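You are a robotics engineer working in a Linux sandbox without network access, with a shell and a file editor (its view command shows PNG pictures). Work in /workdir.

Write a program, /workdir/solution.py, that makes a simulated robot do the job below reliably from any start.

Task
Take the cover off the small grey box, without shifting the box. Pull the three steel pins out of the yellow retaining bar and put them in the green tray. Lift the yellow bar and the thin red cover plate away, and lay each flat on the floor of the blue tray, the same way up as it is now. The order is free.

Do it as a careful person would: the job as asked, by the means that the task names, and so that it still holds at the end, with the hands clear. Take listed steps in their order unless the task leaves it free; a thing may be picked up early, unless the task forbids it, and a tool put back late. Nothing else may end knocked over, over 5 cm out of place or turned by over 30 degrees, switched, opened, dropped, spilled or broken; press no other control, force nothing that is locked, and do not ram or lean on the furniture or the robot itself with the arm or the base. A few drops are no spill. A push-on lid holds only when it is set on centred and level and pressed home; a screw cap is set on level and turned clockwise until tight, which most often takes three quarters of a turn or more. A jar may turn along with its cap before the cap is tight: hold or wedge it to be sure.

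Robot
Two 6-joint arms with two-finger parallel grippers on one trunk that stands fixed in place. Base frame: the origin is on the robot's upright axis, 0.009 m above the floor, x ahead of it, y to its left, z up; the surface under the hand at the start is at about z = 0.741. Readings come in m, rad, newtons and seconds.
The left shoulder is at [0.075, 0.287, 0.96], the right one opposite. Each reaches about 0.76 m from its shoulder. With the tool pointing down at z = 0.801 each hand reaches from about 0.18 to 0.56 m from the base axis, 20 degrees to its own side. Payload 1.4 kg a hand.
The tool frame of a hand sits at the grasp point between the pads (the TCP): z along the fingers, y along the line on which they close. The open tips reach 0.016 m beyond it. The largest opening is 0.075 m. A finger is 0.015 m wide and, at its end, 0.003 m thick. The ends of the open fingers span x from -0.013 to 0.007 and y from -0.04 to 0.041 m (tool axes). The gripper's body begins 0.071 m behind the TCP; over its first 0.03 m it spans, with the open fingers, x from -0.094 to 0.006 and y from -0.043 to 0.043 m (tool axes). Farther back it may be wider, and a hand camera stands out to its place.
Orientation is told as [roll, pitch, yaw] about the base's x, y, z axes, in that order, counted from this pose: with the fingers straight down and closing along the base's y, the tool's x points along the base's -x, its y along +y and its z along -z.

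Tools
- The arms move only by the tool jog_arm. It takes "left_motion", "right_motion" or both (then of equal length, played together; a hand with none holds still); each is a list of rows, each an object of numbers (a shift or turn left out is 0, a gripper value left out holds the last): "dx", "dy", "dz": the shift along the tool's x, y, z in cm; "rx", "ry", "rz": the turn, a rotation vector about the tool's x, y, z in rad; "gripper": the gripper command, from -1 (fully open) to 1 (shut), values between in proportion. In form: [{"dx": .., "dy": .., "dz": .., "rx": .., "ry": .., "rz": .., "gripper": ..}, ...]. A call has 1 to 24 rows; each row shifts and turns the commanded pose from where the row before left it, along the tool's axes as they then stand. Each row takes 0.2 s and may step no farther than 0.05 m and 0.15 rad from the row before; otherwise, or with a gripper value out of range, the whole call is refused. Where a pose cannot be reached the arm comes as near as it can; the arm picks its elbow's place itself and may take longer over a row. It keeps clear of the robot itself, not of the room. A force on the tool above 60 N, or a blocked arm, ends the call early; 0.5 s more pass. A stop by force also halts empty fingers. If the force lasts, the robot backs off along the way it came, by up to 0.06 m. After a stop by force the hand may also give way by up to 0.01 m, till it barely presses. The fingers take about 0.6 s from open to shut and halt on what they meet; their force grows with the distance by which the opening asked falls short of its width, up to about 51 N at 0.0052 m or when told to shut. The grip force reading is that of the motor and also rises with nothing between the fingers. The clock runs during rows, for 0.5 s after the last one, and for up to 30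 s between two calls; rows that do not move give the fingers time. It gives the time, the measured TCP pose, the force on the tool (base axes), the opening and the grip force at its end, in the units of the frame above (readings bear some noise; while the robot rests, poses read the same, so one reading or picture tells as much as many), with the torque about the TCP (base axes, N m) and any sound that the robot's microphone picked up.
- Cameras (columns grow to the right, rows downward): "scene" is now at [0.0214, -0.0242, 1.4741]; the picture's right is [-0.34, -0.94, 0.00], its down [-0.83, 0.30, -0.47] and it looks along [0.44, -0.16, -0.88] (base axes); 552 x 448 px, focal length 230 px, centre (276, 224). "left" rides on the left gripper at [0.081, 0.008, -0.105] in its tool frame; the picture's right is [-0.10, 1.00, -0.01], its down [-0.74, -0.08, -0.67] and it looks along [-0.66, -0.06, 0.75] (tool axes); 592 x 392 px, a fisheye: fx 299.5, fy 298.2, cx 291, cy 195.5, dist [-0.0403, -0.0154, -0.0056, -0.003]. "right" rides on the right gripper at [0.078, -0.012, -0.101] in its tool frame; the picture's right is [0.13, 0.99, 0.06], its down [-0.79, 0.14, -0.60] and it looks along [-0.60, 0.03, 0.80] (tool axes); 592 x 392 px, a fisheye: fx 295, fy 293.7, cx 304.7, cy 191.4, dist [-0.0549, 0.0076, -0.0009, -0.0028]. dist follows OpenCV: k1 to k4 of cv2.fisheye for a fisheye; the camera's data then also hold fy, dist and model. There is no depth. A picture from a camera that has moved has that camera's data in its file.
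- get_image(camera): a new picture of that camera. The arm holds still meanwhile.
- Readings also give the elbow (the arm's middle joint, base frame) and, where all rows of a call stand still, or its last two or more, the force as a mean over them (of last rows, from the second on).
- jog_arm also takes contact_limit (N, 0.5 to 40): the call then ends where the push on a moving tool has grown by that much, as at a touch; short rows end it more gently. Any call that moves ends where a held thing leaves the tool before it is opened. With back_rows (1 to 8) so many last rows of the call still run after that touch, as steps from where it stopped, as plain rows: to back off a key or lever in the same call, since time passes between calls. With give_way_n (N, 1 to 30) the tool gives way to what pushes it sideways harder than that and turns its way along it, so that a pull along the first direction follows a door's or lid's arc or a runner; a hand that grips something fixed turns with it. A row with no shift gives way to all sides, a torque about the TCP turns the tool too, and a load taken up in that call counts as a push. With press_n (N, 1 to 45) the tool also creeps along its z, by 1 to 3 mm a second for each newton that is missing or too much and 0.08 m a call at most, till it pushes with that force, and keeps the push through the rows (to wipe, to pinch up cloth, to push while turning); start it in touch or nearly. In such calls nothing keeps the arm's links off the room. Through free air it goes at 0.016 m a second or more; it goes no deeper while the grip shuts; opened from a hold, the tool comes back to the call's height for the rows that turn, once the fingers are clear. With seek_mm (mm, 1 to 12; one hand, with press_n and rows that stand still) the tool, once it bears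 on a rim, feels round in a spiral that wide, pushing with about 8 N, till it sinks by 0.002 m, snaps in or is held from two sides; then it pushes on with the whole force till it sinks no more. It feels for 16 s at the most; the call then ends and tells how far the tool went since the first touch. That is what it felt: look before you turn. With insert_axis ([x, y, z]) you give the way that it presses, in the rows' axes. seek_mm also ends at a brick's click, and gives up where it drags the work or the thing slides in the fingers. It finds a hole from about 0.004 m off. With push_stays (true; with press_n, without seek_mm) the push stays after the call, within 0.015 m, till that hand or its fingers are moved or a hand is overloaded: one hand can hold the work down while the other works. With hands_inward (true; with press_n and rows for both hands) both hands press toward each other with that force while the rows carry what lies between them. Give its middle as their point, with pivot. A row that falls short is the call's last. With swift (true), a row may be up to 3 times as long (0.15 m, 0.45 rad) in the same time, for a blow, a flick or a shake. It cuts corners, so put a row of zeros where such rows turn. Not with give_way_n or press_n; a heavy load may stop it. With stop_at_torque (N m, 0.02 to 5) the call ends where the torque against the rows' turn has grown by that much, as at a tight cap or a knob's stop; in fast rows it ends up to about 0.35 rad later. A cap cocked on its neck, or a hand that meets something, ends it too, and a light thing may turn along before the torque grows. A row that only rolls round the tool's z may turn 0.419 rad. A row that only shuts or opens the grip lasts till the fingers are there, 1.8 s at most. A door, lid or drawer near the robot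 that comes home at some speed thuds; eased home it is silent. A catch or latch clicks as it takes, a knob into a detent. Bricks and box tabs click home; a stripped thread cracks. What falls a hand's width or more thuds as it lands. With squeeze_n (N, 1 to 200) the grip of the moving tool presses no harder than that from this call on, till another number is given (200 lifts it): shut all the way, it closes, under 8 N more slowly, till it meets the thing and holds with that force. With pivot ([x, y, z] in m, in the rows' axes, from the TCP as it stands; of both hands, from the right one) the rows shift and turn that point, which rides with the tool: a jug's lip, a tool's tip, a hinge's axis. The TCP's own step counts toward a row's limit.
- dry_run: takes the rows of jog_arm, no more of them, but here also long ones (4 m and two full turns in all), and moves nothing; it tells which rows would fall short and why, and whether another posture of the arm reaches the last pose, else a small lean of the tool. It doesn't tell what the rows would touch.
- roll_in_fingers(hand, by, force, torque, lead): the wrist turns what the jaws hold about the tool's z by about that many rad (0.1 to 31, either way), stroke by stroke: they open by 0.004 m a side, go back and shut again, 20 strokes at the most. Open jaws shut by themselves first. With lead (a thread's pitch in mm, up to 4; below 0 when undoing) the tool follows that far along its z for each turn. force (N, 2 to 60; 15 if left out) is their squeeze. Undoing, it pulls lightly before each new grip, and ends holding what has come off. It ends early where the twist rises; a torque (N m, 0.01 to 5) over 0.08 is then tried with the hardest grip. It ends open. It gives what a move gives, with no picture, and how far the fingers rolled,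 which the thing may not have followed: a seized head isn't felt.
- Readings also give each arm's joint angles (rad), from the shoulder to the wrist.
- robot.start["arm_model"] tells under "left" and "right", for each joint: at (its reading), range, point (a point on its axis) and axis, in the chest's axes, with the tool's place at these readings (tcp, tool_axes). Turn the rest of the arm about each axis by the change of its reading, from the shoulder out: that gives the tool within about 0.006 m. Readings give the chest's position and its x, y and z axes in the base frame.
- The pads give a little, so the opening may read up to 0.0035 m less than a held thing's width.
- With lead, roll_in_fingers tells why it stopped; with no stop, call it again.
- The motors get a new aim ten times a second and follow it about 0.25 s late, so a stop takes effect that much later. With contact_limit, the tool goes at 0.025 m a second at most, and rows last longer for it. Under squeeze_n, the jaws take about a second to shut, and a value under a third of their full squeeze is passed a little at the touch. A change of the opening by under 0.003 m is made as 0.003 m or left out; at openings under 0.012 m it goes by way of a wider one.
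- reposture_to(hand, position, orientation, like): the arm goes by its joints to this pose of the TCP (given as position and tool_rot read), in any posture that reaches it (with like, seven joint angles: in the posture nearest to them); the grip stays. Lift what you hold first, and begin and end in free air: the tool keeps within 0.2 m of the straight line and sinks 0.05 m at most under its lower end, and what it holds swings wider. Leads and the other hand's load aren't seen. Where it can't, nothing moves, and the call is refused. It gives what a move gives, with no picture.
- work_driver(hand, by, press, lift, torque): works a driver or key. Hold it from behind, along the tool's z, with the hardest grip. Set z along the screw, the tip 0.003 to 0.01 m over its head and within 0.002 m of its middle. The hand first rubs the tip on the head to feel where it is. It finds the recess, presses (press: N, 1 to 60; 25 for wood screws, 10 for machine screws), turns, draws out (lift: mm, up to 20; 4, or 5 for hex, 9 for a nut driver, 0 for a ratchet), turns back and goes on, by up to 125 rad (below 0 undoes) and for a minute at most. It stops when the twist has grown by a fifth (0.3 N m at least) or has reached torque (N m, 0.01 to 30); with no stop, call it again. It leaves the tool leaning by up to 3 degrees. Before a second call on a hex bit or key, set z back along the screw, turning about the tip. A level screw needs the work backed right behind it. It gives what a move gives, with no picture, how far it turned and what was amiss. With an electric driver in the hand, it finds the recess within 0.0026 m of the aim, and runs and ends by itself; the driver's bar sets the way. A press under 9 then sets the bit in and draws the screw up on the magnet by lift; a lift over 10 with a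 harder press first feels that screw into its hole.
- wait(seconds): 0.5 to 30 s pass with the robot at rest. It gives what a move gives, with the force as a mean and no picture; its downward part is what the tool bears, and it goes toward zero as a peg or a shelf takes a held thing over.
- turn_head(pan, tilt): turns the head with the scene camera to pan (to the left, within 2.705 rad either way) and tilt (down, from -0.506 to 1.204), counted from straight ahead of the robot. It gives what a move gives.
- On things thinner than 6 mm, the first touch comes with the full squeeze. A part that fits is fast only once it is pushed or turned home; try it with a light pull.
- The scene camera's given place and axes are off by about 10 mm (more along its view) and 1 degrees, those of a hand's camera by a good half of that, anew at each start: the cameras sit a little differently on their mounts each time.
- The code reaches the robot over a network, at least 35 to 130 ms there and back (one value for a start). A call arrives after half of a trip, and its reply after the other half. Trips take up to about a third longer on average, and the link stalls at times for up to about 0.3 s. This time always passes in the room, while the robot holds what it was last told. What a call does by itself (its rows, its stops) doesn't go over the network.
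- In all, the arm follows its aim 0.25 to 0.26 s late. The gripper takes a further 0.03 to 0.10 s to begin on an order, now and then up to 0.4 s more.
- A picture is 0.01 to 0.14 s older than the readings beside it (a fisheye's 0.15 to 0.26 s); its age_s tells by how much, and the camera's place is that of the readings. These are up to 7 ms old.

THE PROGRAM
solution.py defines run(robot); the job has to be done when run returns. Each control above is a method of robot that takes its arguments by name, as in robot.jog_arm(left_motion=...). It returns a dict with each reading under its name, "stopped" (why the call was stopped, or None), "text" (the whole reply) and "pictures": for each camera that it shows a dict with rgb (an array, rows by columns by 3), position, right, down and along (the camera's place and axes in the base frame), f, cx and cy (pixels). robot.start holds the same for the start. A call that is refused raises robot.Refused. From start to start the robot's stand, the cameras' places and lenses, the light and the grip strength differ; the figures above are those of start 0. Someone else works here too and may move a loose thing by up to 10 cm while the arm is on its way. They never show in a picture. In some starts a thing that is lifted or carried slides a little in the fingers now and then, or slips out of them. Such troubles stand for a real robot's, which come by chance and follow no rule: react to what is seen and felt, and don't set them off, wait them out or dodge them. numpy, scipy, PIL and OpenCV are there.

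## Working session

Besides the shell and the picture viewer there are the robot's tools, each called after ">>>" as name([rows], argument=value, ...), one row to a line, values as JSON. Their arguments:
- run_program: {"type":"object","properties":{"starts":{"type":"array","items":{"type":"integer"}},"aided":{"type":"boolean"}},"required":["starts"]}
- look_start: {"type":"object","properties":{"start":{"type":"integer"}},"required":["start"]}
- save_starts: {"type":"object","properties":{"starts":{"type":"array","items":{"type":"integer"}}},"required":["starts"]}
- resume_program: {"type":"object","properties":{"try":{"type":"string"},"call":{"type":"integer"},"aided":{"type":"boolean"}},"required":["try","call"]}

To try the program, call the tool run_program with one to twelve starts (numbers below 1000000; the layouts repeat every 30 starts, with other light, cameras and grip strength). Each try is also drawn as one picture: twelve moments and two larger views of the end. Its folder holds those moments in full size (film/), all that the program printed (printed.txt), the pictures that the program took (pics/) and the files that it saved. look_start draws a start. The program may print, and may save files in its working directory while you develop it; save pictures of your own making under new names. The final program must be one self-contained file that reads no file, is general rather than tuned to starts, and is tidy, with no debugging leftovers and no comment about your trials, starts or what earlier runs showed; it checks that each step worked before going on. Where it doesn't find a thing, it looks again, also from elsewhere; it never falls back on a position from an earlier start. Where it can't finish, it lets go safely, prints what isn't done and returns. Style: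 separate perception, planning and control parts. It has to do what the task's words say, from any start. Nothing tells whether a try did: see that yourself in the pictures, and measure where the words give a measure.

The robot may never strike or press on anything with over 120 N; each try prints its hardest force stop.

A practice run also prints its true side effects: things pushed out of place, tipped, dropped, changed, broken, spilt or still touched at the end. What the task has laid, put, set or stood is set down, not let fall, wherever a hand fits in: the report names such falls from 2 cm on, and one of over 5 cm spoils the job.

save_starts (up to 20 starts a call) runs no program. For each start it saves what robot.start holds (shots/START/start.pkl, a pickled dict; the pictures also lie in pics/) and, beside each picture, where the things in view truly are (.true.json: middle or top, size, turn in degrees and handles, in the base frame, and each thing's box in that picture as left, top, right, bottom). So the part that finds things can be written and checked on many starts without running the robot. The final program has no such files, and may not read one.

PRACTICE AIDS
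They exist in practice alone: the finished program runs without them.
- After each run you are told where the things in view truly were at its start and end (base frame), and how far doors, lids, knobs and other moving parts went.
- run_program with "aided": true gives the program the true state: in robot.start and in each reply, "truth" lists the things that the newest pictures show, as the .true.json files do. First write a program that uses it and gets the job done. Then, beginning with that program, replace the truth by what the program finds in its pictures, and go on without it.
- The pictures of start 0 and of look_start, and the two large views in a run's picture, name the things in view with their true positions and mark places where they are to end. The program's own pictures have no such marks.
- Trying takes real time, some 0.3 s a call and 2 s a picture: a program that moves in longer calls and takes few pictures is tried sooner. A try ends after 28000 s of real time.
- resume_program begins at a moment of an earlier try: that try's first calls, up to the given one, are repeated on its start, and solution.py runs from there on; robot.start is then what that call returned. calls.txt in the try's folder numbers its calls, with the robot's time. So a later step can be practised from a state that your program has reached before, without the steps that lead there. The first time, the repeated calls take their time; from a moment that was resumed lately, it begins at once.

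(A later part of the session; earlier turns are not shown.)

```bash
cd /workdir && cat dev/e2.py; cat runs/007_start1/printed.txt | tail -45; ls runs/006_start1/pics | head -20; python3 - <<'E'
import pickle
st=pickle.load(open('shots/0/start.pkl','rb'))
for k,v in st.items():
    if k!='pictures': print(k,v if k!='text' else '')
print({k:(v if k!='rgb' else v.shape) for k,v in st['pictures']['right'].items()})
E
cat shots/0/pics/*scene*.true.json
```

```text
LOG=[];MOV=[]
class Arm:
    def __init__(s,robot,side):
        s.r=robot;s.side=side;s.k=Kin(robot.start,side);s.upd(robot.start);s.cp,s.cR=s.p.copy(),s.R.copy()
    def upd(s,d):
        s.d={k:v for k,v in d.items() if k not in('pictures','text')};s.p=np.array(d[s.side+'_position']);s.R=tool_R(d[s.side+'_tool_rot']);s.q=np.array(d[s.side+'_joint angles'])[s.k.idx]
    def ok(s,p,R):
        q,e=s.k.ik(np.array(p),R,s.q);return e<1e-4 and q[2]>0.35
    def go(s,p,R=None,step=0.03,grip=None,hold=0,**kw):
        p=np.array(p,float);R=s.cR if R is None else R
        w=logr(s.cR.T@R);n=int(max(1,np.ceil(np.linalg.norm(p-s.cp)/step),np.ceil(np.linalg.norm(w)/0.12)))
        rows=[]
        for i in range(n):
            d=(s.cR@rv(w*i/n)).T@(p-s.cp)/n*100
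            row=dict(dx=d[0],dy=d[1],dz=d[2],rx=w[0]/n,ry=w[1]/n,rz=w[2]/n)
            if grip is not None: row['gripper']=grip
            rows.append({k:float(v) for k,v in row.items()})
        rows+=[{'dx':0.}]*hold
        for i in range(0,len(rows),24):
            d=s.r.jog_arm(**{s.side+'_motion':rows[i:i+24]},**kw)
        s.cp,s.cR=p,R;s.upd(d)
        MOV.append((s.side,p,R,s.d,step,hold))
        if d['stopped']: print(d['text'])
        return d
    def pic(s,tag):
        d=s.r.get_image(camera=s.side);LOG.append(dict(tag=tag,cam=s.side,pic=d['pictures'][s.side],read=s.d,truth=d['truth'],cmd=(s.cp,s.cR),n=len(MOV)))
def run(robot):
    rng=np.random.default_rng(1)
    L,Rr=Arm(robot,'left'),Arm(robot,'right')
    L.go([0.25,0.38,0.98]);Rr.go([0.25,-0.38,0.98])
    robot.turn_head(pan=0,tilt=0.95)
    d=robot.get_image(camera='scene');LOG.append(dict(tag='scene',cam='scene',pic=d['pictures']['scene'],truth=d['truth']))
    T={t['name']:dict(t,centre=t.get('centre',t.get('top'))) for t in robot.start['truth']+d['truth']}
    bar=T['dowel pin holder'];c=np.array(bar['centre'])
    for A,sy,N in [(Rr,-0.3,30),(L,0.3,14)]:
        n=0
        while n<N:
            o=np.array(T[['dowel pin holder','dowel pin holder','workpiece tray','pass tray'][n%4]]['centre'])
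            p=np.r_[o[:2]+rng.uniform(-.07,.03,2),c[2]+rng.uniform(0.075,0.12)]
            h=np.arctan2(p[1]-sy,p[0]-0.06)+rng.uniform(-.7,.7)
            R=lean_R(h,np.radians(rng.uniform(0,35)))
            p[:2]-=0.05*np.array([np.cos(h),np.sin(h)])
            if not A.ok(p,R):
                if rng.random()<0.02:n+=1
                continue
            A.go(p,R,grip=float(rng.choice([-1,-1,-0.4,0.2,0.7,1])),hold=4);A.pic(n);n+=1
        p0=np.r_[c[:2],c[2]+0.09];R=lean_R(np.arctan2(c[1]-sy,c[0]-0.06),np.radians(33))
        for i in range(50):
            p=p0+rng.uniform(-1,1,3)*[0.012,0.012,0.012]
            if A.ok(p,R): A.go(p,R,step=0.03 if i==0 else [0.03,0.004][i%2],hold=0)
            if i%5==0: A.go(A.cp,hold=5)
        A.go([0.25,sy/0.3*0.38,0.98],lean_R(0,0),grip=-1)
    st={k:v for k,v in robot.start.items()}
    pickle.dump((st,LOG,MOV),open('log.pkl','wb'))
0 [-1.4  0.3 -3.6] [-0.2  0.8 -0. ] [ 0.6 -0.5  0.1] [ 0.8 -0.8  0.2] [0.3 0.3 0.2] [-2.2  2.1  1. ] drift [ 0.2 -0.4  0. ]
1 [-0.9  0.9  0.3] [-0.1 -0.1 -0.1] [ 0.1 -0.3 -0.2] [-0.1  0.4 -0.1] [ 0.2 -0.3 -0. ] [-0. -0.  0.] drift [0.  0.1 0.1]
2 [-2.   0.9 -2. ] [-0.7 -1.4 -0.1] [-0.4  1.4  0.8] [-0.3 -1.  -1.3] [2.3 1.  3.1] [ 5.3 -7.4 -0.1] drift [-0.5  0.  -0.1]
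0 [-1.1 -0.8 -2.3] [-0.2  0.3 -0. ] [ 0.1 -0.5 -0.1] [1.5 0.3 0.5] [-0.1  0.3  0.1] [0.1 4.5 3.3] drift [0. 0. 0.]
1 [1.1 0.3 2.9] [-1.2 -0.6 -2. ] [0.8 0.1 0.9] [-0.4 -1.1 -0.8] [ 0.1 -0.5  0.2] [ 1.4 -1.4  1. ] drift [ 0.1 -0.1  0.1]
2 [-0.  -0.5 -2.6] [-1.8 -1.4 -2.1] [2.5 1.3 2.9] [-0.2 -1.6 -0.9] [0.2 0.2 0.3] [ 1.7 -4.  -0.1] drift [1.5 0.5 0.4]
0 [ 0.5  0.3 -0.7] [ 0.4  0.6 -1. ] [0.2 1.2 1.5] [0.1 1.1 0.7] [-0.5 -0.3 -0.9] [-4.6  6.8  2.1] drift [-0.3 -0.2  0. ]
1 [-0.2 -1.8  0.5] [-0.1 -1.4 -1.5] [-0.3 -0.1 -0.4] [ 0.4 -0.6  0.3] [-0.1  0.3  0.4] [ 2.9 -2.8  0. ] drift [ 0.3 -0.4  0. ]
2 [ 2.1  1.  -0.4] [ 0.5 -0.8  2.6] [-0.2  0.9  2.9] [-0.  -0.1  0.1] [-1.  -0.5 -0.8] [-0.7  6.4  3.8] drift [0.9 0.9 1. ]
0 [ 0.1  1.  -1.5] [ 0.2  0.7 -0.4] [ 0.2  0.7 -0.5] [-0.8  0.2 -1.3] [1.  0.8 1.2] [-1.6 -3.1  2.7] drift [ 0.  -0.4 -0.2]
1 [-1.3  0.8 -0.1] [-0.   0.3 -0. ] [ 0.1  0.4 -0.1] [-0.1  0.1 -0.3] [-0.2  0.2 -0. ] [2.9 3.  5.8] drift [-0.1  0.3 -0.1]
2 [-1.5 -0.  -3.1] [ 1.3 -1.1  1.2] [0.5 1.4 1.1] [-1.2 -1.   0.1] [ 0.2  0.1 -1. ] [-1.1 -1.2 -0.1] drift [-0.2  0.2  0. ]
0 [-0.5 -0.2  1.3] [-0.1 -0.1 -0.8] [0.5 0.2 1.6] [-0.1 -0.4 -1. ] [-0.9 -0.9 -1. ] [1.1 1.2 2.1] drift [1.  0.7 0.9]
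1 [-0.5  0.4  0.6] [0.6 1.  1.1] [-0.2 -1.2 -0.7] [1.3 0.6 0.4] [-0.6  0.  -0.3] [-5.   4.9  1. ] drift [0. 0. 0.]
2 [-1.5  0.9 -0.9] [ 2.7 -0.4  1.9] [1.2 0.6 1. ] [0.8 0.2 0.9] [-0.2 -0.  -0.9] [-5.6  4.3 -1.6] drift [ 0.2 -0.4  0.1]
0 [-0.  -1.5 -2.2] [0.1 0.2 0.6] [ 0.7 -0.3  0.5] [-0.8 -0.5 -0.1] [0.9 0.3 2.2] [ 0.9  3.8 -3.7] drift [-0.1  0.2  0.2]
1 [ 2.2 -0.2 -0.3] [ 0.6 -0.6 -0.6] [ 0.8  0.4 -0.4] [ 0.6  0.4 -0.1] [0.3 0.1 0.5] [-0.  0.  1.] drift [0.5 0.1 1. ]
2 [-1.9  0.6 -0.1] [ 0.3 -0.7  1.7] [0.  0.9 1.6] [ 0.3 -0.3  0.5] [-0.9  0.   0.4] [3.2 0.4 2.7] drift [-0.5  0.4 -0.1]
0 [ 0.7  0.9 -1.6] [-0.7  0.8 -1.8] [1.5 1.  3.7] [-1.  -0.1 -1.1] [1.7 1.2 1.1] [-2.6  0.2 -2.1] drift [ 0.  -0.1 -0.1]
1 [1.1 0.2 0.7] [-0.6 -0.7  0.1] [0.3 0.4 0.8] [-0.7  1.   0.6] [-0.6  0.7  0.8] [4.3 1.6 3.8] drift [ 0.7  0.5 -0.1]
2 [ 0.7  0.6 -0.5] [1.8 0.3 3.5] [ 0.1  0.4 -1.3] [0.3 0.2 1.1] [ 1.2 -0.   0.5] [ 2.2  3.6 -5.2] drift [-0.7 -0.1 -1.4]
0 [-1.7 -0.5 -1.8] [-0.4 -0.8 -2.1] [-0.2 -1.3 -0.6] [ 0.4 -0.1  0. ] [ 0.5 -1.  -0.4] [3.  1.7 1.3] drift [-0.4  0.5 -0.1]
1 [-0.5 -1.2  0.6] [0.3 0.1 0.2] [0.1 0.5 0.4] [0.3 0.2 0.3] [-0.1 -0.5  0.5] [ 6.9 -4.4  0.1] drift [-0.5  0.6 -0.3]
2 [-1.2  1.3 -0.9] [ 1.9 -1.   3.5] [1.2 0.3 1.9] [-1.  -1.9 -1.5] [1.2 0.9 1.3] [ 2.9 -2.8  3. ] drift [0.  0.2 0.5]
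before mean offset [-0.3 -1.3 -2.1 -0.6  1.6  1.5]
before mean offset [ 0.2 -0.  -1.7  0.3  3.2  1.5]
reposture 0.8000000000000114 [ 0.5 -0.3  0.3  1.3 -0.1 -1.4]
after reposture mean offset [-0.7 -0.4 -1.  -1.1  1.7  0.7]
table mean offset [-0.4  0.3  0.2 -0.5  1.2  0.6]
stopped in row 14 (right hand): the force on the tool changed by as much as was asked; the commanded pose now lies on the row's line, as far along as the tool got [0.4015, -0.3001, 0.7596] [1.1, 0.1, 0.5] [ 1.5 -0.1 49.6  4.8 -2.  -1.5]
after stop mean offset [-3.8 -1.5 -2.  -6.3  7.9  0.9]
000_left.json
000_left.png
000_right.json
000_right.png
000_scene.json
000_scene.png
005_scene.json
005_scene.png
007_right.json
007_right.png
010_right.json
010_right.png
012_right.json
012_right.png
015_right.json
015_right.png
017_right.json
017_right.png
020_right.json
020_right.png
stopped None
text 
time 0.0
left_position [0.2547, 0.0946, 1.0207]
left_tool_rot [-0.011, 0.002, -0.002]
left_ft_force [-0.3, -0.2, 0.7]
left_moment [0.02, -0.03, 0.0]
left_opening 0.075
left_gripper_force 0.0
left_joint angles [0.705, 0.171, 0.0, 1.477, 1.489, 1.56, 0.703]
left_elbow [0.109, 0.258, 1.2201]
right_position [0.3091, -0.1226, 0.9981]
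right_tool_rot [0.009, 0.0, 0.004]
right_ft_force [1.1, 0.6, 0.6]
right_moment [0.02, 0.0, -0.02]
right_opening 0.075
right_gripper_force 0.0
right_joint angles [0.541, 0.271, 0.0, 1.443, 1.422, 1.562, 0.536]
right_elbow [0.138, -0.2529, 1.2143]
chest position [0.0001, 0.0001, 0.9599]
chest axes [[1.0, 0.0, 0.0], [0.0, 1.0, 0.0], [0.0, 0.0, 1.0]]
head pan, tilt [-0.344, 1.08]
arm_model {'left': {'at': [0.70564, 0.17104, 0.0, 1.47725, 1.48807, 1.56102, 0.70319], 'range': [[-2.58309, 3.01942], [-1.53589, 2.05949], [0.0, 0.0], [0.03491, 3.05433], [-1.53589, 1.53589], [0.03491, 3.10669], [-2.05949, 2.05949]], 'point': [[0.06, 0.3, -0.0409], [0.0752, 0.287, 0.0], [0.0752, 0.287, 0.0], [0.1094, 0.2579, 0.2602], [0.2989, 0.0965, 0.301], [0.3293, 0.0706, 0.2272], [0.2991, 0.0958, 0.1917]], 'axis': [[0.0, 0.0, -1.0], [0.6485, 0.7612, 0.0], [0.0, 0.0, 0.0], [0.6485, 0.7612, 0.0], [0.6485, 0.7612, 0.0], [0.7612, -0.6485, 0.0054], [0.0023, 0.011, 0.9999]], 'slides': [False, False, False, False, False, False, False], 'tcp': [0.2548, 0.0945, 0.0608], 'tool_axes': [[-1.0, 0.0025, 0.0023], [0.0025, 0.9999, -0.011], [-0.0023, -0.011, -0.9999]]}, 'right': {'at': [0.54018, 0.27105, 0.0, 1.44409, 1.42227, 1.56242, 0.53651], 'range': [[-2.58309, 3.01942], [-1.53589, 2.05949], [0.0, 0.0], [0.03491, 3.05433], [-1.53589, 1.53589], [0.03491, 3.10669], [-2.05949, 2.05949]], 'point': [[0.06, -0.3, -0.0409], [0.0771, -0.2897, 0.0], [0.0771, -0.2897, 0.0], [0.1378, -0.2533, 0.2544], [0.3531, -0.1242, 0.2785], [0.3872, -0.1038, 0.2047], [0.3533, -0.1237, 0.1692]], 'axis': [[0.0, 0.0, 1.0], [-0.5143, 0.8576, 0.0], [0.0, 0.0, 0.0], [-0.5143, 0.8576, 0.0], [-0.5143, 0.8576, 0.0], [-0.8576, -0.5143, -0.0041], [-0.0007, 0.0092, -1.0]], 'slides': [False, False, False, False, False, False, False], 'tcp': [0.3092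, -0.1227, 0.0382], 'tool_axes': [[-1.0, -0.0037, 0.0007], [-0.0037, 1.0, 0.0092], [-0.0007, 0.0092, -1.0]]}}
{'position': array([ 0.2294, -0.1349,  1.099 ]), 'right': array([-0.1326,  0.9901, -0.0458]), 'down': array([0.791 , 0.1336, 0.597 ]), 'along': array([ 0.5973,  0.0429, -0.8009]), 'f': 295.0, 'cx': 304.7, 'cy': 191.4, 'fy': 293.7, 'dist': array([-0.0549,  0.0076, -0.0009, -0.0028]), 'model': 'fisheye', 'age_s': 0.182, 'rgb': (392, 592, 3)}
{"time_s": 0.0, "things": [{"name": "dowel pin", "centre": [0.485, 0.026, 0.827], "size": [0.01, 0.01, 0.036], "yaw": -129.0, "tilt": 0, "foot_top_z": [0.809, 0.845]}, {"name": "pass tray", "top": [0.348, 0.063, 0.745], "size": [0.09, 0.14], "yaw": -39.0}, {"name": "dowel pin", "centre": [0.45, -0.018, 0.827], "size": [0.01, 0.01, 0.036], "yaw": -129.0, "tilt": 0, "foot_top_z": [0.809, 0.845]}, {"name": "dowel pin", "centre": [0.415, -0.061, 0.827], "size": [0.01, 0.01, 0.036], "yaw": -129.0, "tilt": 0, "foot_top_z": [0.809, 0.845]}, {"name": "dowel pin holder", "centre": [0.45, -0.018, 0.813], "size": [0.137, 0.025, 0.016], "yaw": -129.0, "tilt": 0, "foot_top_z": [0.805, 0.821], "box": [212, 201, 252, 219]}, {"name": "workpiece tray", "top": [0.575, -0.117, 0.745], "size": [0.15, 0.14], "yaw": -129.0}, {"name": "blank plate", "centre": [0.45, -0.018, 0.803], "size": [0.06, 0.04, 0.004], "yaw": -129.0, "tilt": 0, "foot_top_z": [0.801, 0.805], "box": [222, 212, 239, 218]}, {"name": "controller module", "centre": [0.45, -0.018, 0.771], "size": [0.045, 0.1, 0.06], "yaw": -39.0, "tilt": 0, "foot_top_z": [0.741, 0.801], "box": [217, 210, 249, 228]}, {"name": "pass tray", "centre": [0.348, 0.063, 0.753], "size": [0.1, 0.15, 0.025], "yaw": -39.0, "tilt": 0, "foot_top_z": [0.741, 0.766], "box": [191, 231, 245, 271]}, {"name": "workpiece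 tray", "centre": [0.575, -0.117, 0.748], "size": [0.16, 0.15, 0.014], "yaw": -129.0, "tilt": 0, "foot_top_z": [0.741, 0.755], "box": [224, 169, 271, 207]}, {"name": "cap screw", "centre": [0.586, 0.215, 0.748], "size": [0.017, 0.016, 0.035], "yaw": -123.0, "tilt": 98, "foot_top_z": [0.737, 0.758]}]}
```

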